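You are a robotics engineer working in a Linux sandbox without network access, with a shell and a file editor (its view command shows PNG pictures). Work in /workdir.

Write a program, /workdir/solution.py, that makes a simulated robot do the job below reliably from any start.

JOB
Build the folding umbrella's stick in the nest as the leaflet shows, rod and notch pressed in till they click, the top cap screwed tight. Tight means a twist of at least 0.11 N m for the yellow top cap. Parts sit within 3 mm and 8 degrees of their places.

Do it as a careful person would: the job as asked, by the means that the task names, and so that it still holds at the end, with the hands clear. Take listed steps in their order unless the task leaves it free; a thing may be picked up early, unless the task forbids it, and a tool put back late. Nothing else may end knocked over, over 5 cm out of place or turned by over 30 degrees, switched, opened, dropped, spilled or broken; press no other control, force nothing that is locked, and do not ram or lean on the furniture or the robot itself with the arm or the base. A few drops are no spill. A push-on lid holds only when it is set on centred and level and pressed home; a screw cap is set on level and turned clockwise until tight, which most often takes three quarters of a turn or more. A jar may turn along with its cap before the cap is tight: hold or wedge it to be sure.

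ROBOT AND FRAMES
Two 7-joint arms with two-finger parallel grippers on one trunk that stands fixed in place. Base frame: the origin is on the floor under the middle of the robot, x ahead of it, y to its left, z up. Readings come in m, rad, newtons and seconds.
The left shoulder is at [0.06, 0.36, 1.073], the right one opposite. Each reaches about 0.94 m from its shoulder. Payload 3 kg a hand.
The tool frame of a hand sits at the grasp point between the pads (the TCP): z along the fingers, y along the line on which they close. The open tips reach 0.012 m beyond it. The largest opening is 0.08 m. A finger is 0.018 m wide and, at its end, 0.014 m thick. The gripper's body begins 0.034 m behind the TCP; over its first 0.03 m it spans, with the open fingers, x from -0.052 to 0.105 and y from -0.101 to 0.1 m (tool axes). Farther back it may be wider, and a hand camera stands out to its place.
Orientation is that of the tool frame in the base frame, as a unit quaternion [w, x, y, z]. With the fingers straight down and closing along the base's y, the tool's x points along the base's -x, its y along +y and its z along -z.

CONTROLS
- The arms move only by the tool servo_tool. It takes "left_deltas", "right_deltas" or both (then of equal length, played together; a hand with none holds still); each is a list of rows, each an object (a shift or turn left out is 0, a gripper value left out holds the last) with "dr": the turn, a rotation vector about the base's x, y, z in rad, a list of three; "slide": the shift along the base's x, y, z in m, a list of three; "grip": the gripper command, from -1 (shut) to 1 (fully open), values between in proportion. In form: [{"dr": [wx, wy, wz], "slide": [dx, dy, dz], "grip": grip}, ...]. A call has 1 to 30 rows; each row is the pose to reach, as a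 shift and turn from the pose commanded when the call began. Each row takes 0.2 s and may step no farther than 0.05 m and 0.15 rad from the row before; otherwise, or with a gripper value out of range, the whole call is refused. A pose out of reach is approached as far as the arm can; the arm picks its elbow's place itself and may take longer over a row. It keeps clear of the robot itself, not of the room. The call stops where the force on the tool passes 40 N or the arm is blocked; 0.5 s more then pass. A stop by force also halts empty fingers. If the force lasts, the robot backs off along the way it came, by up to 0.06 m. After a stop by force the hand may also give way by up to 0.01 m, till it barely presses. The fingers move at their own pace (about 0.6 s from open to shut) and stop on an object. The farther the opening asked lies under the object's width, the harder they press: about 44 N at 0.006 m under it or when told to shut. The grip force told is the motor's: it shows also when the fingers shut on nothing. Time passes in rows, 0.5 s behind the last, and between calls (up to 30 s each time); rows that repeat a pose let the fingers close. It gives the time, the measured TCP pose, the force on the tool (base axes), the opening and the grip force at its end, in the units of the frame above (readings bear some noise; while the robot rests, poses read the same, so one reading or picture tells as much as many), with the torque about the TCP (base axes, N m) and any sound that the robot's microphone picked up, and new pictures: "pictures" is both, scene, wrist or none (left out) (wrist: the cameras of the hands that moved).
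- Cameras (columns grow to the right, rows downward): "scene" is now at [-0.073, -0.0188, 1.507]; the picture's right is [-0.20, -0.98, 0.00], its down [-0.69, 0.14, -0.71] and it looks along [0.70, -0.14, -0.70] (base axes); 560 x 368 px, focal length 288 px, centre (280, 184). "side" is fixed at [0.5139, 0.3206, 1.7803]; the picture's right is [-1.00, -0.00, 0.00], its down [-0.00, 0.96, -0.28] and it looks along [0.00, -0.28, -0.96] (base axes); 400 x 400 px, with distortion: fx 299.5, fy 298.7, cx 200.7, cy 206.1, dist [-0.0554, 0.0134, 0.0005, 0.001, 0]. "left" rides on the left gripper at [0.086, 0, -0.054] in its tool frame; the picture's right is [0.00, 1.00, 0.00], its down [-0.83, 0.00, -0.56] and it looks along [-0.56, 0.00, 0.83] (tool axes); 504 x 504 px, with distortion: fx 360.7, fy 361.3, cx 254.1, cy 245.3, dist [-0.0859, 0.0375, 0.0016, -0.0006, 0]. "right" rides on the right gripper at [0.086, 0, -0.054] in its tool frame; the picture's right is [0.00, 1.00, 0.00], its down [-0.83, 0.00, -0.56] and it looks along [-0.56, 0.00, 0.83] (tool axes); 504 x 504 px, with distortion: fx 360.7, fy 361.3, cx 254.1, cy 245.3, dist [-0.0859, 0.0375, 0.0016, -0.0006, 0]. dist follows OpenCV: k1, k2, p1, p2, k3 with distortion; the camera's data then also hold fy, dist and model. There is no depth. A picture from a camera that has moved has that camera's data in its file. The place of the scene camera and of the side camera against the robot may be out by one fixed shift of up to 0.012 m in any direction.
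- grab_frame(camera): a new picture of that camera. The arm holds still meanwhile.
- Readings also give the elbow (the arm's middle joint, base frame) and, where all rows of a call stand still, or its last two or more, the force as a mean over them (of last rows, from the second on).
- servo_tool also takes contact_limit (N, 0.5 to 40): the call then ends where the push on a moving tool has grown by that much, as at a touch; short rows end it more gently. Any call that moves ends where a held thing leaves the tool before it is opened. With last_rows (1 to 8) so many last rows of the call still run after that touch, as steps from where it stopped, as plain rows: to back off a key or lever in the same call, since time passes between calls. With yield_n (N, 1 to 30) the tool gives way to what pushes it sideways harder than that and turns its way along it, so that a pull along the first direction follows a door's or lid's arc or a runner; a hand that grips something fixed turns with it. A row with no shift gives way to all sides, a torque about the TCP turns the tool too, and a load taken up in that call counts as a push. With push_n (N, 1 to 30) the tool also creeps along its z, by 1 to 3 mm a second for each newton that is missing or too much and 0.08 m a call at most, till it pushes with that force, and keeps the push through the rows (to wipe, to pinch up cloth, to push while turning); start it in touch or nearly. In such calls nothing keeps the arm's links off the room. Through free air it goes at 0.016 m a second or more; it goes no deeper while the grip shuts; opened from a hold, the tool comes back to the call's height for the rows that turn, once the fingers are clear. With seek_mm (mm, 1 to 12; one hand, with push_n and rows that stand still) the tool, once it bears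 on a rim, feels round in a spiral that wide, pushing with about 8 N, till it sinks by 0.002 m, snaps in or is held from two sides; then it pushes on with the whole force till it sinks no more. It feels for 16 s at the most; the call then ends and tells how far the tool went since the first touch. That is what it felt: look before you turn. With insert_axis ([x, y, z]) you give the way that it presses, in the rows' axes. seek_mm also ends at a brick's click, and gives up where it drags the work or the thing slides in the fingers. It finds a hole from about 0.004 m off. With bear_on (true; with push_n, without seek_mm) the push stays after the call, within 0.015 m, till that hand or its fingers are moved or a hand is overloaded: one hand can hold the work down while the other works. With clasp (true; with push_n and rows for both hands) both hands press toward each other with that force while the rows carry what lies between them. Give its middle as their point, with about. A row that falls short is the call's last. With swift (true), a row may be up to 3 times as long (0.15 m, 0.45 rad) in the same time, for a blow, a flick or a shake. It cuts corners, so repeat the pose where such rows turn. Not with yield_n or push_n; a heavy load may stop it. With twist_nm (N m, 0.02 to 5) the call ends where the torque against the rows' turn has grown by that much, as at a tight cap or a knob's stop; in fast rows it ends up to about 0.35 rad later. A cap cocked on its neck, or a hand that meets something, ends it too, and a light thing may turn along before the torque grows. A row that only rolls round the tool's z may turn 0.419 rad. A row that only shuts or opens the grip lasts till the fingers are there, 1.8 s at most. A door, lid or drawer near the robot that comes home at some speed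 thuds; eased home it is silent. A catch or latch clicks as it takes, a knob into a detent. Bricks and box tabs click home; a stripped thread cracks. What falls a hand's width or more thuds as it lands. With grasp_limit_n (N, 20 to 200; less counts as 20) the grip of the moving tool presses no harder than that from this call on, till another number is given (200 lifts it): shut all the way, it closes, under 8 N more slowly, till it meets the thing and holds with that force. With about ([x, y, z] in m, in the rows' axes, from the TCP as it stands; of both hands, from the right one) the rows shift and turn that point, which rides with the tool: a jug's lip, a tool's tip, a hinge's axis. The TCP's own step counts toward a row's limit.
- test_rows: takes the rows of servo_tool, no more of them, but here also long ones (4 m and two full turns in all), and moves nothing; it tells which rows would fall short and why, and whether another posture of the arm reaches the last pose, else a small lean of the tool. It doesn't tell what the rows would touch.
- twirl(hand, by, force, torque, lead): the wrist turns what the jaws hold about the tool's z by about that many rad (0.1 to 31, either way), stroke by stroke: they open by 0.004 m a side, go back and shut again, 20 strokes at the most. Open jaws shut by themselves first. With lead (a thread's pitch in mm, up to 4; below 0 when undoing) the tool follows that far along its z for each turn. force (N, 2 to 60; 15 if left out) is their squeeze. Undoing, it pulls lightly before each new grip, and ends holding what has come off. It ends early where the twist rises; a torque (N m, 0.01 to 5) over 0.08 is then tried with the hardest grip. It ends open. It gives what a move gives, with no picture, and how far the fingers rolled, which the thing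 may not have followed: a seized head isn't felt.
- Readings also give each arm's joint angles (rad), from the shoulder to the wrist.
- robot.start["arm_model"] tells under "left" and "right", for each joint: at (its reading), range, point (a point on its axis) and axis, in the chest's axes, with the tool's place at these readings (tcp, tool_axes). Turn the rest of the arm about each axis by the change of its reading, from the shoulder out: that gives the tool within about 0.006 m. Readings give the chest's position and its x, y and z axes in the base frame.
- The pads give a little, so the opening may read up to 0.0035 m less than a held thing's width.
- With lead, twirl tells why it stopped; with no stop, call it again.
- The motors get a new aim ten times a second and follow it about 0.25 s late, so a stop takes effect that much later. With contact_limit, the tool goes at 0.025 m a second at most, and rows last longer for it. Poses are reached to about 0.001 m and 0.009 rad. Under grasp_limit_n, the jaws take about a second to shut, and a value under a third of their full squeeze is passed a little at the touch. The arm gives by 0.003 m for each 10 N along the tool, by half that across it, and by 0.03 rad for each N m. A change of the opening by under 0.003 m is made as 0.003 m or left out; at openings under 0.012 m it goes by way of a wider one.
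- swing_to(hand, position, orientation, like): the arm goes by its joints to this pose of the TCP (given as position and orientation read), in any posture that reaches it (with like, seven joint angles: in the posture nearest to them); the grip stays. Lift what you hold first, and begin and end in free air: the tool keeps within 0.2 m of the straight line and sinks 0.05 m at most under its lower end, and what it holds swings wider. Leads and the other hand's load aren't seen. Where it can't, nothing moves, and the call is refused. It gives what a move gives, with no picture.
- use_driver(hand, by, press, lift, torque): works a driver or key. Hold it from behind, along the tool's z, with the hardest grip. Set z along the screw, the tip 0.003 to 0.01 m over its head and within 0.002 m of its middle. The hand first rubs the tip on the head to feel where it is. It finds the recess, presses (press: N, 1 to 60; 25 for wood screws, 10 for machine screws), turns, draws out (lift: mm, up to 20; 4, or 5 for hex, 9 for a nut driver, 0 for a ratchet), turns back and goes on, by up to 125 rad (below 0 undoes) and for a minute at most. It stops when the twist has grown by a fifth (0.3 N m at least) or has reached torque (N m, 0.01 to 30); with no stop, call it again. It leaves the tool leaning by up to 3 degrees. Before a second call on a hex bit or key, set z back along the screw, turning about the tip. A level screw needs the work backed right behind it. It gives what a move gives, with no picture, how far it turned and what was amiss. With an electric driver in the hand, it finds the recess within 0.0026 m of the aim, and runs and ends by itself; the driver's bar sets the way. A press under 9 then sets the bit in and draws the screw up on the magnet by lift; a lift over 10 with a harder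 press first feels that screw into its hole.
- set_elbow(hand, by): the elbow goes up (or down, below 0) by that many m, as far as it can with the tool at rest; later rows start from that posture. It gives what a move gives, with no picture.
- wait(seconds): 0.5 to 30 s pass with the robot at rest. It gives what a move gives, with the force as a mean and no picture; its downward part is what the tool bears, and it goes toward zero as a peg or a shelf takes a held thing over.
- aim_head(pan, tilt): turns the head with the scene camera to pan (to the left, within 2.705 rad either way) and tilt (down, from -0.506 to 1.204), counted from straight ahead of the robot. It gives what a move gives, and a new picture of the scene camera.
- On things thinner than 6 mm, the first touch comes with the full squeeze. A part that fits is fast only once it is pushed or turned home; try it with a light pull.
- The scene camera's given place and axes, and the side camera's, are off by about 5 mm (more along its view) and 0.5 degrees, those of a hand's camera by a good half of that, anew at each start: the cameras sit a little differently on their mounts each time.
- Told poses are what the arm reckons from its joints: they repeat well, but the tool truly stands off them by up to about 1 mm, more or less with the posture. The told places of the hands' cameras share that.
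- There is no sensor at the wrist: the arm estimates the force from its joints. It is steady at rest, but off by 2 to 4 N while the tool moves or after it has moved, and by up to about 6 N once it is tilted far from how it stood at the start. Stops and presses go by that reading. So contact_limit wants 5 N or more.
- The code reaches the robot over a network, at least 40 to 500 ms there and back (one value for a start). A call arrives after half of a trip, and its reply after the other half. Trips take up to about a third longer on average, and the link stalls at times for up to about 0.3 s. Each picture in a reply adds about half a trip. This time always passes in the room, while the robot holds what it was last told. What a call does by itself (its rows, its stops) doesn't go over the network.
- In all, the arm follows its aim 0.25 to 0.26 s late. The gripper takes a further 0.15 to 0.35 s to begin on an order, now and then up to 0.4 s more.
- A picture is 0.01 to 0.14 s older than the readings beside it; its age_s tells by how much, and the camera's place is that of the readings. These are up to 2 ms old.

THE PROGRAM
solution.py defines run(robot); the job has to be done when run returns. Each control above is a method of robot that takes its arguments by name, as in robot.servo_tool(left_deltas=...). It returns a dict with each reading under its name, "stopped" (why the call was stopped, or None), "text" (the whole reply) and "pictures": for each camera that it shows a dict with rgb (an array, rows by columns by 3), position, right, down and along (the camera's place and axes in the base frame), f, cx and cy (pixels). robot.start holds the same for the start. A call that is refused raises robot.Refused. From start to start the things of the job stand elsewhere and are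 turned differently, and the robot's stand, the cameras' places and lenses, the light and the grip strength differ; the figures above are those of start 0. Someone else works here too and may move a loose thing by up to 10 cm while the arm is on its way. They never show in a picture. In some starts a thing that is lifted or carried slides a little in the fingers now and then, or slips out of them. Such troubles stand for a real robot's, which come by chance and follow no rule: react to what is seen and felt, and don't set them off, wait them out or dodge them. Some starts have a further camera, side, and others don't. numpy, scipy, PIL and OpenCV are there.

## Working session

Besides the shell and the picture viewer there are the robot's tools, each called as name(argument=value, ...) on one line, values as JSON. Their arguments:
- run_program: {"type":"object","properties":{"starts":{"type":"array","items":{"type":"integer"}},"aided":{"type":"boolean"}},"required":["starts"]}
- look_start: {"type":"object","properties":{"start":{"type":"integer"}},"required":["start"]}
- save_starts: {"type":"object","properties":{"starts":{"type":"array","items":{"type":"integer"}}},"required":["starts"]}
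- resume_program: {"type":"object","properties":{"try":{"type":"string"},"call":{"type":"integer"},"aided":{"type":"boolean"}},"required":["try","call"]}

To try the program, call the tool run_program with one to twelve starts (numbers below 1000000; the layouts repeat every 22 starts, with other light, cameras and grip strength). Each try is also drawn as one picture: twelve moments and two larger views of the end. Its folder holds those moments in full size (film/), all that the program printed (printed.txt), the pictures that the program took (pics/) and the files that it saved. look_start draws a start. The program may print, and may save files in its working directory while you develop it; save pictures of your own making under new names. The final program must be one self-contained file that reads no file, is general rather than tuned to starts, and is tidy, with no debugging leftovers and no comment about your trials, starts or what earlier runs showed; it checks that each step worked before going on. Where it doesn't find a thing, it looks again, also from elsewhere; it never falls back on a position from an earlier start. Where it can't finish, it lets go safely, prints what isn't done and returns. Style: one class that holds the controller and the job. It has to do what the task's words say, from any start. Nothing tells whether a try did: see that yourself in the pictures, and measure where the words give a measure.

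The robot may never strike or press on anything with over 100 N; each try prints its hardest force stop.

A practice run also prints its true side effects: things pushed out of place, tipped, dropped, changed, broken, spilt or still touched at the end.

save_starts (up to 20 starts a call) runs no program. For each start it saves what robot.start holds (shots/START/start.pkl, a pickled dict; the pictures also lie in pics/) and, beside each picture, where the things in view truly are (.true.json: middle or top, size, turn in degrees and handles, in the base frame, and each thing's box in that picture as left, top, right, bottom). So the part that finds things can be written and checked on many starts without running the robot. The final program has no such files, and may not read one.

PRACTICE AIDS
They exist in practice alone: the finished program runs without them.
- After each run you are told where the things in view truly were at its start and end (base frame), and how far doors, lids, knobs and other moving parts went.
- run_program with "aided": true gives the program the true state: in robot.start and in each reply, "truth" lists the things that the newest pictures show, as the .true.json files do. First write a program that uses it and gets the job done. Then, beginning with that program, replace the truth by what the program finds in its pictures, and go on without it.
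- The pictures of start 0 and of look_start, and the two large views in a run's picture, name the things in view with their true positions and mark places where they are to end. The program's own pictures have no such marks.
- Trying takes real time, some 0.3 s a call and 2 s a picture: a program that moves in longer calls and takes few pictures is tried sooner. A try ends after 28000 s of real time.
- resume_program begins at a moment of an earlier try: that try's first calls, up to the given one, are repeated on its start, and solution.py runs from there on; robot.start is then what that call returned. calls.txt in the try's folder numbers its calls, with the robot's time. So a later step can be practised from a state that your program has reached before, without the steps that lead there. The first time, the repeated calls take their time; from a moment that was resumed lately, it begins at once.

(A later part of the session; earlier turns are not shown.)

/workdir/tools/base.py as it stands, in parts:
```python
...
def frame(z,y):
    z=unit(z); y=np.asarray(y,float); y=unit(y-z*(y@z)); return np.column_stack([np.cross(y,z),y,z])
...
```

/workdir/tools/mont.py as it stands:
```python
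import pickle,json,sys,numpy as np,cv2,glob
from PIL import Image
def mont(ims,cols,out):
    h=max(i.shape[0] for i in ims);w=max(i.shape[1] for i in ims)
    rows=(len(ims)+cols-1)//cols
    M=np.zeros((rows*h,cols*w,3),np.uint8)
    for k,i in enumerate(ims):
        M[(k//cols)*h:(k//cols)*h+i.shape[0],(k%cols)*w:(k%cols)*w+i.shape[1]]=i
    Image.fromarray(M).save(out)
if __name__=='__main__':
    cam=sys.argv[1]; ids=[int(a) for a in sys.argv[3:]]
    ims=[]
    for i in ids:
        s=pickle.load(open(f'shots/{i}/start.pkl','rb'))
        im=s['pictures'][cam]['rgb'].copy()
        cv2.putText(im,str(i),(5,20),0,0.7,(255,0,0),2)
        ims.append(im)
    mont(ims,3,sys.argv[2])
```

```bash
cd /workdir && cut -c1-420 runs/013_start0/log.txt
```

```text
t0 0.0
swing t 1.7 err [0.4 0.2 0. ] rot [0.09 0.16 0.24] q [-0.049, 0.01, 0.159, 2.112, 0.0, 1.021, -0.394] None F [-1.2, -1.2, 1.1] T [-0.04, -0.14, 0.05] []
swing t 4.0 err [ 0.4  0.2 -0.8] rot [-0.33  0.24  0.16] q [0.34, 0.538, 0.047, 1.361, -0.028, 1.25, -1.182] None F [0.0, -1.0, 1.8] T [-0.22, -0.08, 0.01] []
swing t 5.8 err [ 0.8 -0.1 -0.3] rot [-0.21  0.14  0.  ] q [0.737, 0.586, -0.494, 1.354, 0.278, 1.271, -1.339] None F [0.1, -0.2, -0.5] T [-0.15, 0.14, -0.09] []
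swing t 8.7 err [ 0.1 -0.3 -0.3] rot [0.05 0.02 0.24] q [-0.138, 0.642, 0.716, 1.356, -0.417, 1.295, -0.984] None F [0.6, -0.8, 0.8] T [-0.14, 0.27, 0.02] []
swing t 11.8 err [-0.4 -0.8  0. ] rot [ 0.1  -0.21 -0.05] q [-1.173, -0.452, 0.909, 2.41, 0.412, 1.054, 0.677] None F [0.6, -1.4, 2.4] T [0.05, 0.23, -0.17] []
swing t 15.4 err [ 0.3  0.6 -0.2] rot [ 0.14  0.03 -0.04] q [0.26, 0.506, 0.154, 1.548, -0.079, 1.093, -1.136] None F [1.4, -0.4, 0.2] T [-0.16, 0.2, -0.02] []
wait t 18.1 err [ 0.3  0.2 -0.1] rot [ 0.14  0.02 -0.1 ] q [0.26, 0.506, 0.154, 1.548, -0.079, 1.093, -1.136] None F [1.4, -0.6, 0.2] T [-0.15, 0.22, -0.01] []
step [0, 0, 0] t 19.2 err [ 0.3  0.2 -0.1] rot [ 0.14  0.02 -0.1 ] q [0.26, 0.506, 0.154, 1.548, -0.079, 1.093, -1.136] None F [1.4, -0.4, 0.3] T [-0.18, 0.2, 0.0] []
step [0.0003, 0, 0] t 20.4 err [ 0.   0.2 -0.1] rot [ 0.14  0.02 -0.1 ] q [0.26, 0.506, 0.154, 1.548, -0.079, 1.093, -1.136] None F [1.4, -0.4, 0.2] T [-0.16, 0.21, 0.0] []
step [0.0003, 0, 0] t 21.5 err [-0.3  0.2 -0.1] rot [ 0.14  0.02 -0.1 ] q [0.26, 0.506, 0.154, 1.548, -0.079, 1.093, -1.136] None F [1.4, -0.5, 0.3] T [-0.16, 0.21, 0.0] []
step [0.0003, 0, 0] t 22.7 err [ 0.2  0.2 -0.1] rot [ 0.16 -0.   -0.11] q [0.258, 0.508, 0.154, 1.545, -0.079, 1.094, -1.136] None F [0.8, 0.3, 0.4] T [-0.24, 0.19, 0.01] []
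step [-0.0003, 0, 0] t 23.8 err [ 0.5  0.2 -0.1] rot [ 0.16 -0.01 -0.11] q [0.258, 0.508, 0.154, 1.545, -0.08, 1.094, -1.136] None F [0.9, 0.3, 0.5] T [-0.25, 0.2, 0.01] []
step [-0.0003, 0, 0] t 24.9 err [-0.2  0.5  0. ] rot [ 0.17 -0.01 -0.12] q [0.26, 0.504, 0.155, 1.55, -0.079, 1.093, -1.136] None F [1.2, -0.5, 0.3] T [-0.12, 0.25, 0.03] []
step [-0.0003, 0, 0] t 26.1 err [0.1 0.4 0. ] rot [ 0.17 -0.01 -0.12] q [0.26, 0.504, 0.154, 1.55, -0.079, 1.093, -1.136] None F [1.1, -0.5, 0.1] T [-0.11, 0.23, 0.02] []
step [0, 0.0003, 0] t 27.2 err [0.1 0.1 0. ] rot [ 0.17 -0.01 -0.12] q [0.26, 0.504, 0.154, 1.55, -0.079, 1.093, -1.136] None F [1.3, -0.7, 0.4] T [-0.09, 0.26, 0.02] []
step [0, 0.0003, 0] t 28.4 err [ 0.1 -0.2  0. ] rot [ 0.17 -0.01 -0.12] q [0.26, 0.504, 0.154, 1.55, -0.079, 1.093, -1.136] None F [1.2, -0.7, 0.1] T [-0.1, 0.26, 0.01] []
step [0, 0.0003, 0] t 29.5 err [ 0.1 -0.5  0. ] rot [ 0.17 -0.01 -0.12] q [0.26, 0.504, 0.154, 1.55, -0.079, 1.093, -1.136] None F [1.3, -0.8, 0.1] T [-0.09, 0.27, 0.02] []
step [0, -0.0003, 0] t 30.6 err [ 0.1 -0.2  0. ] rot [ 0.17 -0.01 -0.12] q [0.26, 0.504, 0.154, 1.55, -0.079, 1.093, -1.136] None F [1.2, -0.7, 0.0] T [-0.1, 0.24, 0.01] []
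step [0, -0.0003, 0] t 31.8 err [0.1 0.1 0. ] rot [ 0.17 -0.01 -0.12] q [0.26, 0.504, 0.154, 1.55, -0.079, 1.093, -1.136] None F [1.4, -0.7, 0.2] T [-0.1, 0.26, 0.0] []
step [0, 0, -0.003] t 32.9 err [ 0.1 -0.1 -0.2] rot [ 0.17 -0.   -0.11] q [0.26, 0.508, 0.154, 1.553, -0.08, 1.086, -1.136] None F [1.6, -2.9, 0.7] T [0.16, 0.36, -0.03] []
step [0, 0, -0.003] t 34.1 err [ 0.1  0.  -0.1] rot [ 0.15  0.02 -0.11] q [0.26, 0.511, 0.154, 1.557, -0.08, 1.08, -1.134] None F [0.8, -1.7, 0.5] T [0.05, 0.21, 0.02] []
step [0, 0, -0.003] t 35.2 err [ 0.4  0.1 -0.3] rot [ 0.16  0.01 -0.11] q [0.26, 0.515, 0.154, 1.56, -0.082, 1.073, -1.134] None F [0.6, -1.8, 0.5] T [0.0, 0.17, 0.04] []
step [0, 0, -0.01] t 36.3 err [0.4 0.1 0. ] rot [ 0.16  0.01 -0.1 ] q [0.26, 0.525, 0.154, 1.569, -0.084, 1.054, -1.133] None F [-0.4, -2.8, 0.2] T [0.17, 0.04, 0.2] []
step [0, 0, 0.01] t 37.5 err [0.2 0.3 0. ] rot [ 0.15  0.01 -0.1 ] q [0.258, 0.515, 0.155, 1.559, -0.082, 1.073, -1.134] None F [1.0, -2.3, 1.3] T [0.03, 0.16, 0.08] []
step [0, 0, -0.01] t 38.6 err [0.4 0.3 0. ] rot [ 0.16 -0.01 -0.12] q [0.258, 0.525, 0.155, 1.567, -0.084, 1.054, -1.133] None F [-0.5, -4.0, 2.4] T [0.22, -0.03, -0.09] []
turn [0.005, 0, 0] t 39.8 err [0.4 0.3 0. ] rot [-0.13 -0.   -0.12] q [0.258, 0.525, 0.155, 1.567, -0.084, 1.054, -1.133] None F [-0.6, -4.1, 2.5] T [0.2, -0.03, -0.08] []
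turn [0.005, 0, 0] t 40.9 err [0.4 0.3 0.2] rot [ 0.08 -0.1  -0.11] q [0.255, 0.522, 0.157, 1.574, -0.077, 1.045, -1.138] None F [0.0, -2.4, 2.0] T [0.08, 0.03, -0.14] []
turn [-0.005, 0, 0] t 42.0 err [0.3 0.3 0. ] rot [-0.13  0.   -0.11] q [0.258, 0.525, 0.155, 1.567, -0.084, 1.054, -1.133] None F [-0.5, -3.1, 1.8] T [0.2, -0.1, -0.08] []
turn [0, 0.005, 0] t 43.1 err [0.4 0.3 0.1] rot [-0.12 -0.29 -0.11] q [0.258, 0.525, 0.155, 1.567, -0.084, 1.054, -1.133] None F [-0.6, -3.1, 2.0] T [0.2, -0.11, -0.08] []
turn [0, 0.005, 0] t 44.3 err [0.4 0.3 0. ] rot [-0.04 -0.1  -0.12] q [0.257, 0.529, 0.157, 1.559, -0.08, 1.066, -1.136] None F [-0.3, -2.8, 1.2] T [0.11, -0.02, 0.0] []
turn [0, -0.005, 0] t 45.4 err [0.4 0.3 0.1] rot [-0.04  0.18 -0.12] q [0.257, 0.529, 0.157, 1.559, -0.08, 1.066, -1.136] None F [-0.3, -2.8, 1.0] T [0.12, -0.03, 0.0] []
hold t 47.0 err [0.4 0.3 0.1] rot [-0.04  0.18 -0.12] q [0.257, 0.529, 0.157, 1.559, -0.08, 1.066, -1.136] None F [-0.3, -2.9, 1.2] T [0.12, -0.02, 0.01] []
hold t 48.5 err [0.4 0.3 0.1] rot [-0.04  0.18 -0.12] q [0.257, 0.529, 0.157, 1.559, -0.08, 1.066, -1.136] None F [-0.2, -3.0, 1.1] T [0.14, -0.03, -0.01] []
hold t 50.0 err [0.4 0.3 0.1] rot [-0.04  0.18 -0.12] q [0.257, 0.529, 0.157, 1.559, -0.08, 1.066, -1.136] None F [-0.2, -3.0, 1.1] T [0.13, -0.01, -0.01] []
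guarded t 54.8 err [0.  0.5 0.3] rot [-0.04  0.2  -0.12] q [0.258, 0.574, 0.154, 1.593, -0.089, 0.986, -1.131] None F [0.9, -2.2, 1.5] T [0.1, 0.31, 0.14] []
{'stopped': None, 'text': 'right hand would fall short: row 1 (row 1: the arm is stretched; short by 0.18 m and 0.0 rad; no clear posture reaches the last pose from here)', 'right hand would fall short': 'row 1 (row 1: the arm is stretched; short by 0.18 m and 0.0 rad; no clear posture reaches the last pose from here)', 'truth': [{'name': 'yellow handle', 'centre': [0.574, -0.312, 0.743], 'size': [0.032, 0.032, 0.046
twirl 1.0 t 61.0 err [-0.1  0.6  0.3] rot [-0.04  0.2  -0.12] q [0.258, 0.574, 0.154, 1.593, -0.089, 0.986, -1.131] the jaws are shut, and hold nothing F [1.0, -2.3, 1.5] T [0.1, 0.32, 0.15] ['fingers rolled: 0.0', 'strokes: 0', 'stopped: the jaws are shut, and hold nothing']
twirl 2.0 t 63.3 err [-0.1  0.6  0.3] rot [-0.04  0.2  -0.12] q [0.258, 0.574, 0.154, 1.593, -0.089, 0.986, -1.131] the jaws are shut, and hold nothing F [1.2, -2.2, 1.5] T [0.12, 0.33, 0.16] ['fingers rolled: 0.0', 'strokes: 0', 'stopped: the jaws are shut, and hold nothing']
twirl 3.0 t 65.5 err [-0.1  0.6  0.3] rot [-0.04  0.2  -0.12] q [0.258, 0.574, 0.154, 1.593, -0.089, 0.986, -1.131] the jaws are shut, and hold nothing F [1.0, -2.3, 1.3] T [0.1, 0.33, 0.15] ['fingers rolled: 0.0', 'strokes: 0', 'stopped: the jaws are shut, and hold nothing']
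twirl -1.0 t 67.8 err [-0.1  0.6  0.3] rot [-0.04  0.2  -0.12] q [0.258, 0.574, 0.154, 1.593, -0.089, 0.986, -1.131] the jaws are shut, and hold nothing F [1.1, -2.2, 1.6] T [0.09, 0.33, 0.15] ['fingers rolled: 0.0', 'strokes: 0', 'stopped: the jaws are shut, and hold nothing']
```

```bash
cd /workdir
python - <<'E'
import sys; sys.path.insert(0,'tools')
from mont import *
from scipy.spatial.transform import Rotation as Rot
ims=[]
for n in range(5):
    p,r=pickle.load(open(f'runs/005_start0/hand{n}.pkl','rb'))
    print(n,p['position'],p['along'],r['left_position'],r['right_position'],r['right_opening'],r['left_opening'],r['right_orientation'],r['left_orientation'])
    ims.append(p['rgb'][::-1,::-1])
mont(ims,3,'v/r1.png')
E
```

```text
Traceback (most recent call last):
  File "<stdin>", line 7, in <module>
KeyError: 'left_position'
```

View /workdir/v/r1.png

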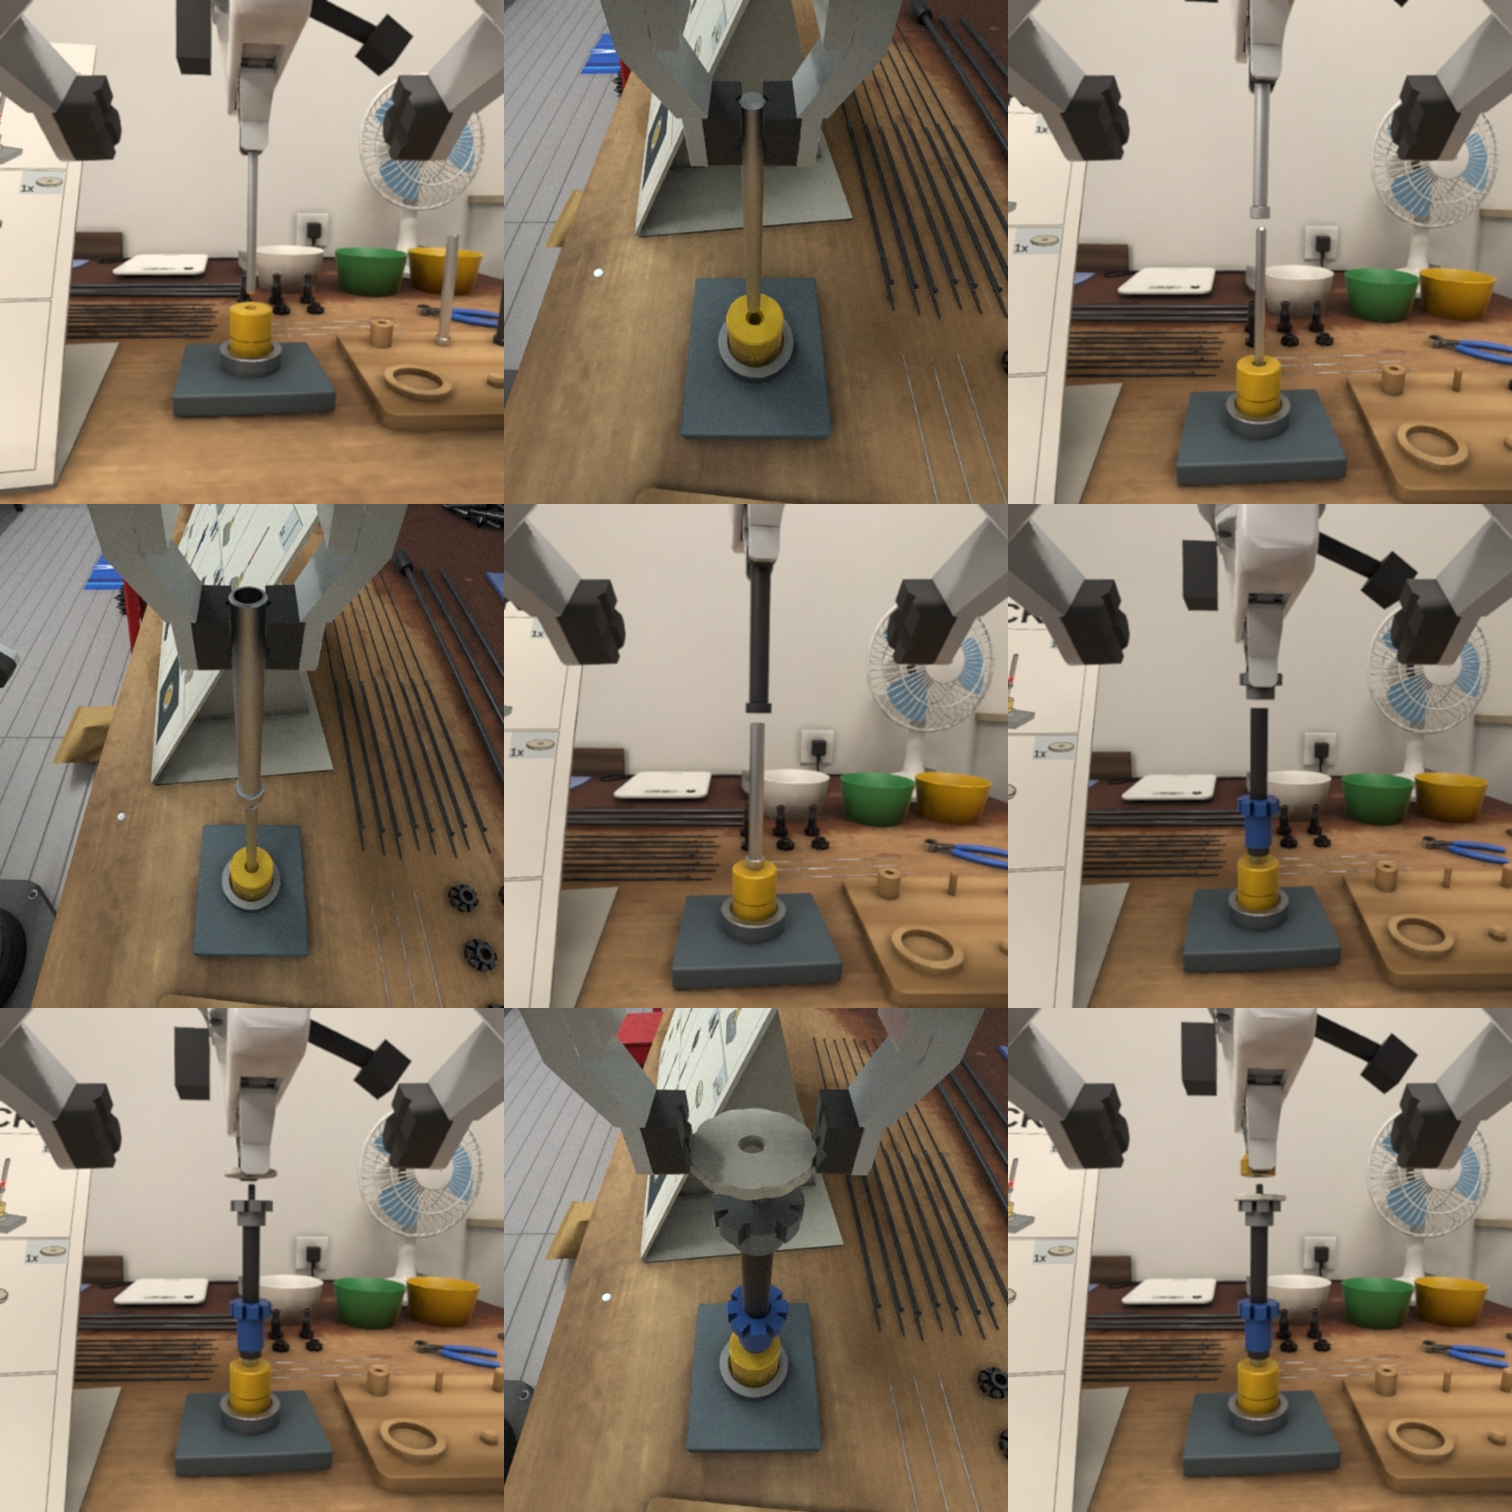

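```bash
cd /workdir && python - <<'E'
import sys; sys.path.insert(0,'tools')
from mont import *
ims=[]
for n in range(5):
    p,r=pickle.load(open(f'runs/005_start0/hand{n}.pkl','rb'))
    print(n,p['position'],p['along'],list(r.keys()))
    ims.append(p['rgb'][::-1,::-1])
mont(ims[:4],2,'v/r2.png')
E
grep -n hand -A3 -B8 runs/005_start0/solution.py | tail -32
```

```text
0 [ 0.4508 -0.2022  1.1203] [-0.0022  1.      0.004 ] ['stopped', 'text', 'taken', 'truth']
1 [ 0.4508 -0.202   1.1198] [-0.0023  1.      0.0035] ['stopped', 'text', 'taken', 'truth']
2 [ 0.4508 -0.202   1.1198] [-0.0023  1.      0.0036] ['stopped', 'text', 'taken', 'truth']
3 [ 0.4507 -0.2021  1.1198] [-0.0021  1.      0.0034] ['stopped', 'text', 'taken', 'truth']
4 [ 0.4508 -0.2021  1.1198] [-0.0022  1.      0.0036] ['stopped', 'text', 'taken', 'truth']
64-    view(b,'right',[0.76,-0.156,0.836],60,0,0.135,'silver1')
65-    view(b,'right',[0.754,-0.215,0.842],60,0,0.13,'black1')
66-    view(b,'right',[0.677,-0.209,0.744],40,0,0.15,'ros0')
67-    view(b,'right',[0.70,-0.182,0.732],70,0,0.3,'board0')
68-    view(b,'right',[0.72,0.03,0.745],45,30,0.17,'nest0')
69-    view(b,'right',[0.72,0.03,0.745],65,60,0.16,'nest1')
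70-    b.go('right',[0.6,-0.1,1.0],down(0))
71-    b.go('right',[0.5,-0.25,1.0],down(0))
72:    # left hand as subject
73-    b.go('left',[0.45,0.15,1.05],down(0))
74-    el=0
75-    p,R=b.campose(np.array([0.45,-0.2,1.12]),[0.45,0.15,1.12],[-1,0,0])
76:    b.go('right',p,R,hold=1); b.pic('right','hand0')
77:    b.go('left',[0.45,0.15,1.05],down(np.pi/2),hold=1); b.pic('right','hand1')
78-    b.go('left',[0.45,0.15,1.05],down(0),hold=1)
79:    b.go('left',[0.45,0.15,1.05],down(-np.pi/2),grip=-0.4,hold=3); b.pic('right','hand2')
80:    b.go('left',[0.45,0.0,1.11],down(-np.pi/2),hold=1); b.pic('right','hand3')
81:    b.go('left',[0.45,0.0,1.11],down(0),hold=1); b.pic('right','hand4')
```

View /workdir/v/r2.png

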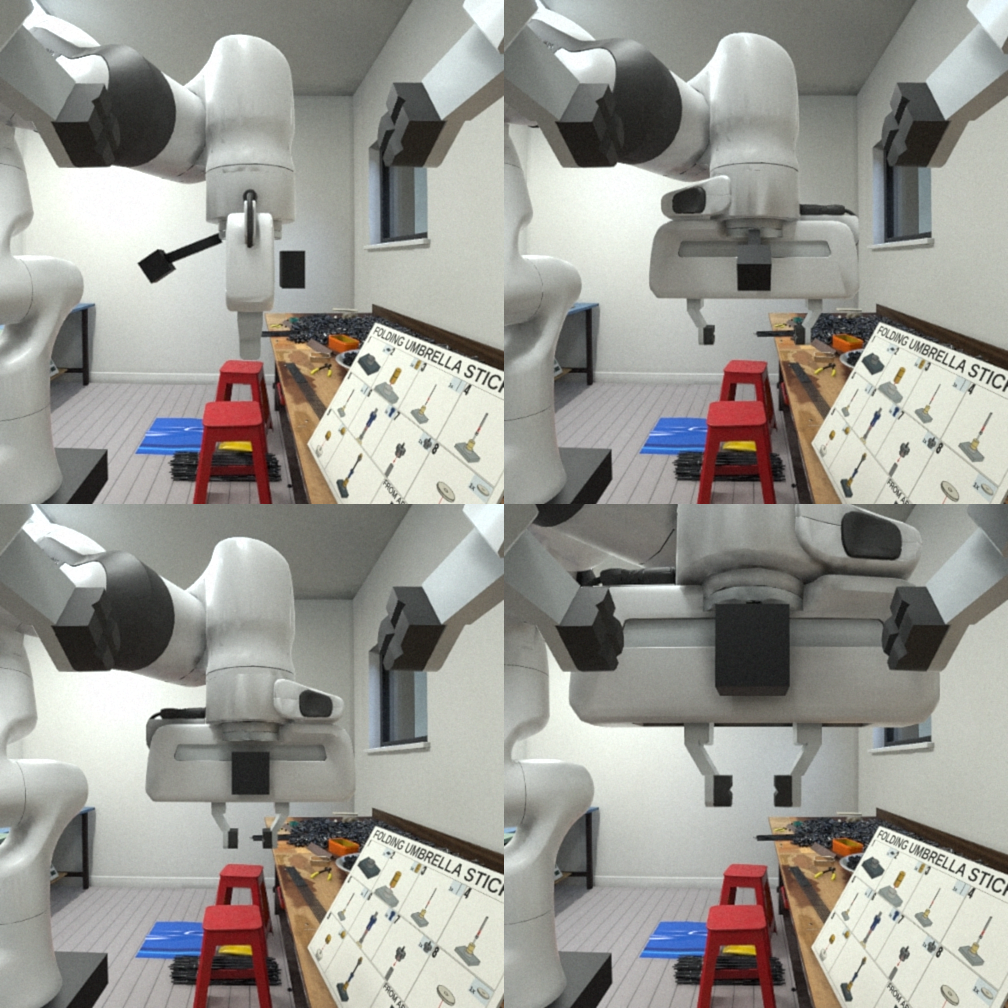

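```bash
mkdir -p /workdir/src && cd /workdir && cat > src/00_head.py <<'E'
"""Builds the folding umbrella's stick in its nest, in the order of the leaflet.

Every part is a solid of revolution. It is found by its colour, and its pose is measured by laying
its outline over the edges in the hand cameras' pictures. Grasps, views and paths are chosen with a
model of the arms and of what stands on the bench. While one hand holds a part over the stick, the
other looks on from the side; at the end it holds the notch while the cap is screwed on.

Lengths are in m and angles in rad, but the tables of shapes are in mm.
"""
from types import SimpleNamespace as Record

import cv2
import numpy as np
from scipy.spatial.distance import cdist
from scipy.spatial.transform import Rotation

MM = 0.001
X, Y, Z = np.eye(3)
OTHER = {"left": "right", "right": "left"}
SIDE = {"left": 1.0, "right": -1.0}
WIDE_OPEN = 0.08

# Boxes round the hand in tool axes: x, y and z from and to, then the room to keep round each.
# A finger's y counts from the face of its pad.
FINGER_BOXES = MM * np.array([(-9, 9, 0, 14.5, -5, 12, 0.5),
                              (-10, 10, 8, 20, -14, -5, 2),
                              (-10.5, 10.5, 12, 26.5, -34, -14, 2)])
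HAND_BOXES = MM * np.array([(-20, 20, -103, 103, -56, -34, 4),
                            (-30, 30, -104, 104, -100, -56, 4),
                            (-52, -26, -18, 18, -78, -43, 4),
                            (68, 106, -16, 16, -80, -46, 4),
                            (25, 72, -7, 7, -100, -68, 4),
                            (-45, 45, -90, 90, -156, -100, 4)])
PAD_MIDDLE = np.array([0.0, 0.0, 3.5 * MM])
E
cat > src/10_helpers.py <<'E'


def unit(v):
    return v / np.linalg.norm(v, axis=-1, keepdims=True)


def turn(rotvec):
    """Rotation matrices for rotation vectors."""
    return Rotation.from_rotvec(np.array(rotvec, float)).as_matrix()


def turn_between(R_from, R_to):
    """Rotation vectors, in base axes, that take one orientation to another."""
    return Rotation.from_matrix(R_to @ np.swapaxes(R_from, -1, -2)).as_rotvec()


def axes_from(z, y):
    """Orientations with the given z, and their y as near to the given one as can be."""
    z, y = np.broadcast_arrays(unit(np.asarray(z, float)), np.asarray(y, float))
    x = unit(np.cross(y, z))
    return np.stack([x, np.cross(z, x), z], -1)


def axes_along(z):
    """Some orientation with the given z."""
    return axes_from(z, np.eye(3)[np.argmin(np.abs(z))])


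def bearing(azimuth, elevation=0.0):
    """Unit vectors of the given azimuths and elevations."""
    azimuth, elevation = np.broadcast_arrays(azimuth, elevation)
    return np.stack([np.cos(azimuth) * np.cos(elevation), np.sin(azimuth) * np.cos(elevation),
                     np.sin(elevation)], -1)


def angle_between(a, b):
    return np.arccos(np.clip(np.sum(unit(a) * unit(b), -1), -1, 1))


def rotated(R, v):
    """Each vector turned by its own matrix."""
    return (R @ np.asarray(v)[..., None])[..., 0]


def grid(*values):
    """All combinations of the values, as one array for each argument."""
    return [a.ravel() for a in np.meshgrid(*values, indexing="ij")]


def spaced(low, high, step):
    return np.linspace(low, high, int(np.ceil(abs(high - low) / step)) + 1)


def balls(centres, radius):
    """Balls as rows of x, y, z and radius."""
    return np.column_stack([centres, np.broadcast_to(radius, len(centres))])


def hand_boxes(opening):
    finger = FINGER_BOXES + np.array([0, 0, 1, 1, 0, 0, 0]) * opening / 2
    mirrored = finger[:, [0, 1, 3, 2, 4, 5, 6]] * [1, 1, -1, -1, 1, 1, 1]
    return np.vstack([finger, mirrored, HAND_BOXES])


def box_skin(box, step):
    """Points on the faces of a box."""
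    low, high = box[0:6:2], box[1:6:2]
    points = np.column_stack(grid(*[spaced(a, b, step) for a, b in zip(low, high)]))
    return points[np.any((points == low) | (points == high), 1)]
E
cat > src/20_arm.py <<'E'

    # ---------------------------------------------------------------- model of the arms

    def read_arm_model(self, hand):
        """The arm's joints and its camera's mount, in the base frame."""
        told = self.state["arm_model"][hand]
        chest, chest_axes = np.array(self.state["chest position"]), np.array(self.state["chest axes"])
        limits = np.array(told["range"], float)
        limits[3, 0] = 0.52  # the arm is at full stretch here; the elbow is not to pass it
        axis = unit(np.array(told["axis"]) @ chest_axes)
        tool = np.array(told["tool_axes"]) @ chest_axes
        picture = self.state["pictures"].get(hand) or self.robot.grab_frame(camera=hand)["pictures"][hand]
        p, R = self.pose(hand)
        return Record(at=np.array(told["at"]), low=limits[:, 0], high=limits[:, 1], axis=axis,
                      cross=np.array([np.cross(np.eye(3), a) for a in axis]),
                      point=np.array(told["point"]) @ chest_axes + chest,
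                      tcp=np.array(told["tcp"]) @ chest_axes + chest, tool=axes_from(tool[2], tool[1]),
                      eye=(picture["position"] - p) @ R, eye_error=np.zeros(3),
                      eye_axes=R.T @ axes_from(picture["along"], picture["down"]))

    def chain(self, hand, q):
        """Joint points, joint axes, TCP and tool axes for rows of joint angles."""
        arm = self.arms[hand]
        R, shift = np.tile(np.eye(3), (len(q), 1, 1)), 0.0
        points, axes = [], []
        for j, K in enumerate(arm.cross):
            points.append(R @ arm.point[j] + shift)
            axes.append(R @ arm.axis[j])
            angle = (q[:, j] - arm.at[j])[:, None, None]
            R = R @ (np.eye(3) + np.sin(angle) * K + (1 - np.cos(angle)) * (K @ K))
            shift = points[-1] - R @ arm.point[j]
        return np.stack(points, 1), np.stack(axes, 1), R @ arm.tcp + shift, R @ arm.tool

    def first_guess(self, hand, p, R):
        """Elbow-up postures toward tool poses, with the last joint turned to suit."""
        arm = self.arms[hand]
        wrist = p - 0.2 * R[:, :, 2] - arm.point[0]
        q = np.tile([0.0, 0.3, 0.0, 1.8, 0.0, 1.05, 0.0], (len(p), 1))
        q[:, 0] = np.arctan2(wrist[:, 1], wrist[:, 0]) * np.sign(arm.axis[0, 2])
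        _, axes, _, tool = self.chain(hand, q)
        left_over = np.swapaxes(tool, 1, 2) @ R
        roll = np.arctan2(left_over[:, 1, 0] - left_over[:, 0, 1], left_over[:, 0, 0] + left_over[:, 1, 1])
        roll *= np.sign(np.sum(axes[:, 6] * tool[:, :, 2], 1))
        middle = (arm.low[6] + arm.high[6]) / 2
        q[:, 6] = (roll - middle + np.pi) % (2 * np.pi) - np.pi + middle
        return np.clip(q, arm.low, arm.high)

    def solve(self, hand, p, R, q=None):
        """Postures for rows of tool poses, and their strain (infinite where a pose isn't reached).

        With postures q to begin from, the joints move as little as they can, as under servo_tool.
        """
        arm = self.arms[hand]
        free = q is None
        q = self.first_guess(hand, p, R) if free else np.broadcast_to(q, (len(p), 7))
        middle, half = (arm.low + arm.high) / 2, (arm.high - arm.low) / 2
        for left in range(45 if free else 16, -1, -1):
            points, axes, tcp, tool = self.chain(hand, q)
            miss = np.hstack([p - tcp, 0.2 * turn_between(tool, R)])
            J = np.concatenate([np.cross(axes, tcp[:, None] - points), 0.2 * axes], 2).transpose(0, 2, 1)
            if left:
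                inverse = np.linalg.solve(J @ J.transpose(0, 2, 1) + 1e-4 * np.eye(6), J).transpose(0, 2, 1)
                pull = np.zeros_like(q)
                if free and left > 10:
                    pull = -0.5 * ((q - middle) / half) ** 7 - q * [0, 0, 0.12, 0, 0.03, 0, 0]
                    pull[:, 3] = 0
                step = pull + rotated(inverse, miss - rotated(J, pull))
                step /= np.maximum(1, np.abs(step).max(1, keepdims=True) / 0.3)
                q = np.clip(q + step, arm.low, arm.high)
        room = np.minimum(q - arm.low, arm.high - q)
        strain = np.sum(np.maximum(0, 1 - room / 0.45) ** 2, 1) * 3 + 0.1 * np.abs(q[:, 2])
        strain += np.maximum(0, 1 - np.linalg.svd(J, compute_uv=False)[:, -1] / 0.05) ** 2 * 2
        return q, np.where((np.linalg.norm(miss, axis=1) < 0.001) & (room.min(1) > 0.04), strain, np.inf)

    def arm_balls(self, hand, points, axes):
        """Balls round upper arm, forearm and wrist: centres for each posture, and radii."""
        shoulder, elbow, wrist, flange = points[:, 1], points[:, 3], points[:, 5], points[:, 6]
        fore, bulge, tool = axes[:, 4], axes[:, 5], axes[:, 6]
        bulge = bulge * np.sign(self.arms[hand].axis[5] @ np.cross(self.arms[hand].axis[6], self.arms[hand].axis[4]))
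        bulge = -SIDE[hand] * bulge
        cover = [((shoulder + elbow) / 2, 0.09), (elbow, 0.10), (wrist - 0.29 * fore, 0.085),
                 (wrist - 0.21 * fore, 0.07), (wrist - 0.14 * fore + 0.06 * bulge, 0.06),
                 (wrist - 0.07 * fore + 0.08 * bulge, 0.055), (wrist + 0.075 * bulge, 0.068), (wrist, 0.065),
                 (flange - 0.04 * tool, 0.055), (flange, 0.058), (flange + 0.04 * tool, 0.052)]
        return np.stack([centre for centre, _ in cover], 1), np.array([radius for _, radius in cover])

    def arm_as_obstacle(self, hand, q=None, opening=None):
        """An arm as balls, as it stands or in a given posture."""
        points, axes, tcp, tool = self.chain(hand, np.array([self.joints(hand) if q is None else q]))
        centres, radii = self.arm_balls(hand, points, axes)
        boxes = hand_boxes(self.opening(hand) if opening is None else opening)
        skin = np.vstack([box_skin(box, 0.015) for box in boxes])
        return np.vstack([balls(centres[0], radii + 0.01), balls(skin @ tool[0].T + tcp[0], 0.003)])

    def hand_clearance(self, p, R, opening, world, load=None):
        """Free room round the hand, and round the balls of its load, for rows of tool poses."""
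        boxes = hand_boxes(opening)
        middle, half = (boxes[:, 0:6:2] + boxes[:, 1:6:2]) / 2, (boxes[:, 1:6:2] - boxes[:, 0:6:2]) / 2
        lowest = p[:, 2:] + R[:, 2] @ middle.T - np.abs(R[:, 2]) @ half.T - boxes[:, 6]
        room = np.minimum(lowest.min(1) - self.bench, 0.06)
        pose, ball = np.nonzero(cdist(p - 0.04 * R[:, :, 2], world[:, :3]) - world[:, 3] < 0.2)
        near = np.einsum("nij,ni->nj", R[pose], world[ball, :3] - p[pose])
        gap = np.full(len(near), np.inf)
        for centre, size, margin in zip(middle, half, boxes[:, 6]):
            out = np.abs(near - centre) - size
            inside = np.minimum(np.maximum(np.maximum(out[:, 0], out[:, 1]), out[:, 2]), 0)
            out = np.maximum(out, 0)
            gap = np.minimum(gap, np.sqrt(np.einsum("ni,ni->n", out, out)) + inside - margin)
        if load is not None:
            gap = np.minimum(gap, (cdist(near, load[:, :3]) - load[:, 3]).min(1, initial=np.inf))
            room = np.minimum(room, (p[:, 2:] + R[:, 2] @ load[:, :3].T - load[:, 3]).min(1) - self.bench)
        np.minimum.at(room, pose, gap - world[ball, 3])
        return room

    def clearance(self, hand, q, opening, world, load=None):
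        """Free room round the whole arm for rows of joint angles."""
        points, axes, tcp, tool = self.chain(hand, q)
        centres, radii = self.arm_balls(hand, points, axes)
        gap = (cdist(centres.reshape(-1, 3), world[:, :3]) - world[:, 3]).min(1).reshape(len(q), -1)
        gap = np.minimum(gap, centres[:, :, 2] - self.bench) - radii
        trunk = np.minimum(tcp[:, 0], centres[:, 6:, 0].min(1)) - 0.24
        return np.minimum(np.minimum(gap.min(1), trunk), self.hand_clearance(tcp, tool, opening, world, load))
E
python - <<'E'
import pickle,numpy as np
s=pickle.load(open('/workdir/shots/0/start.pkl','rb'))
for h in ('left','right'):
    m=s['arm_model'][h]; print(h,m['range']); print(m['axis']); print(m['point'])
for i in range(24):
    s=pickle.load(open(f'/workdir/shots/{i}/start.pkl','rb'))
    from scipy.spatial.transform import Rotation as Rot
    o=[]
    for h in ('left','right'):
        q=s[h+'_orientation'];R=Rot.from_quat(q[1:]+q[:1]).as_matrix();p=s['pictures'][h]
        o+=[np.round((p['position']-s[h+'_position'])@R*1000,1),np.round(p['along']@R,3),p['f'],p['rgb'].shape[0]]
    if i<8: print(i,*o)
E
```

```text
left [[-2.86234, 2.86234], [-1.72788, 1.72788], [-2.86234, 2.86234], [0.10472, 3.03687], [-2.86234, 2.86234], [-0.57596, 3.12414], [-3.64774, 2.07694]]
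[[0.0, 0.0, -1.0], [0.4611, 0.8873, 0.0], [-0.0411, 0.0213, -0.9989], [0.5802, 0.8144, -0.0065], [-0.5801, 0.4188, 0.6987], [0.5854, 0.8107, 0.0001], [-0.0003, 0.0001, 1.0]]
[[0.06, 0.36, 0.0], [0.06, 0.36, 0.0], [0.073, 0.3533, 0.3157], [0.1401, 0.3054, 0.3119], [0.41, 0.1115, 0.1026], [0.41, 0.1115, 0.1026], [0.4814, 0.0599, -0.0044]]
right [[-2.86234, 2.86234], [-1.72788, 1.72788], [-2.86234, 2.86234], [0.10472, 3.03687], [-2.86234, 2.86234], [-0.57596, 3.12414], [-3.64774, 2.07694]]
[[0.0, 0.0, 1.0], [0.2169, 0.9762, 0.0], [-0.2021, 0.0449, 0.9783], [0.1956, 0.9807, -0.0046], [0.6846, -0.1399, -0.7154], [0.2001, 0.9798, -0.0001], [0.001, -0.0003, -1.0]]
[[0.06, -0.36, 0.0], [0.06, -0.36, 0.0], [-0.0039, -0.3458, 0.3092], [0.0753, -0.3615, 0.3262], [0.3961, -0.4265, 0.1092], [0.3961, -0.4265, 0.1092], [0.4825, -0.4442, 0.0023]]
0 [ 85.4  -0.2 -53.3] [-0.563 -0.     0.827] 360.7 504 [ 85.6  -0.5 -54.5] [-0.562 -0.     0.827] 360.7 504
1 [ 87.6   0.6 -53. ] [-0.562 -0.001  0.827] 360.7 504 [ 86.8   0.9 -54.9] [-0.562 -0.002  0.827] 360.7 504
2 [ 86.9   1.5 -53.1] [-0.562 -0.     0.828] 360.7 504 [ 86.1   0.7 -54.5] [-0.562 -0.001  0.827] 360.7 504
3 [ 86.6   1.4 -52.9] [-0.563 -0.001  0.826] 360.7 504 [ 86.2   1.1 -54.6] [-0.564 -0.     0.826] 360.7 504
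4 [ 86.4  -1.2 -53. ] [-0.562 -0.002  0.827] 360.7 504 [ 86.9  -0.7 -54.3] [-0.562 -0.002  0.827] 360.7 504
5 [ 85.    0.2 -53.5] [-0.562 -0.     0.827] 360.7 504 [ 85.6  -0.2 -54.3] [-0.562 -0.001  0.827] 360.7 504
6 [ 85.3   0.8 -53. ] [-0.563 -0.001  0.826] 360.7 504 [ 85.3   0.3 -54.5] [-0.563 -0.     0.826] 360.7 504
7 [ 85.1   0.7 -53. ] [-0.562 -0.001  0.827] 360.7 504 [ 85.2   0.1 -54.4] [-0.563  0.     0.826] 360.7 504
```

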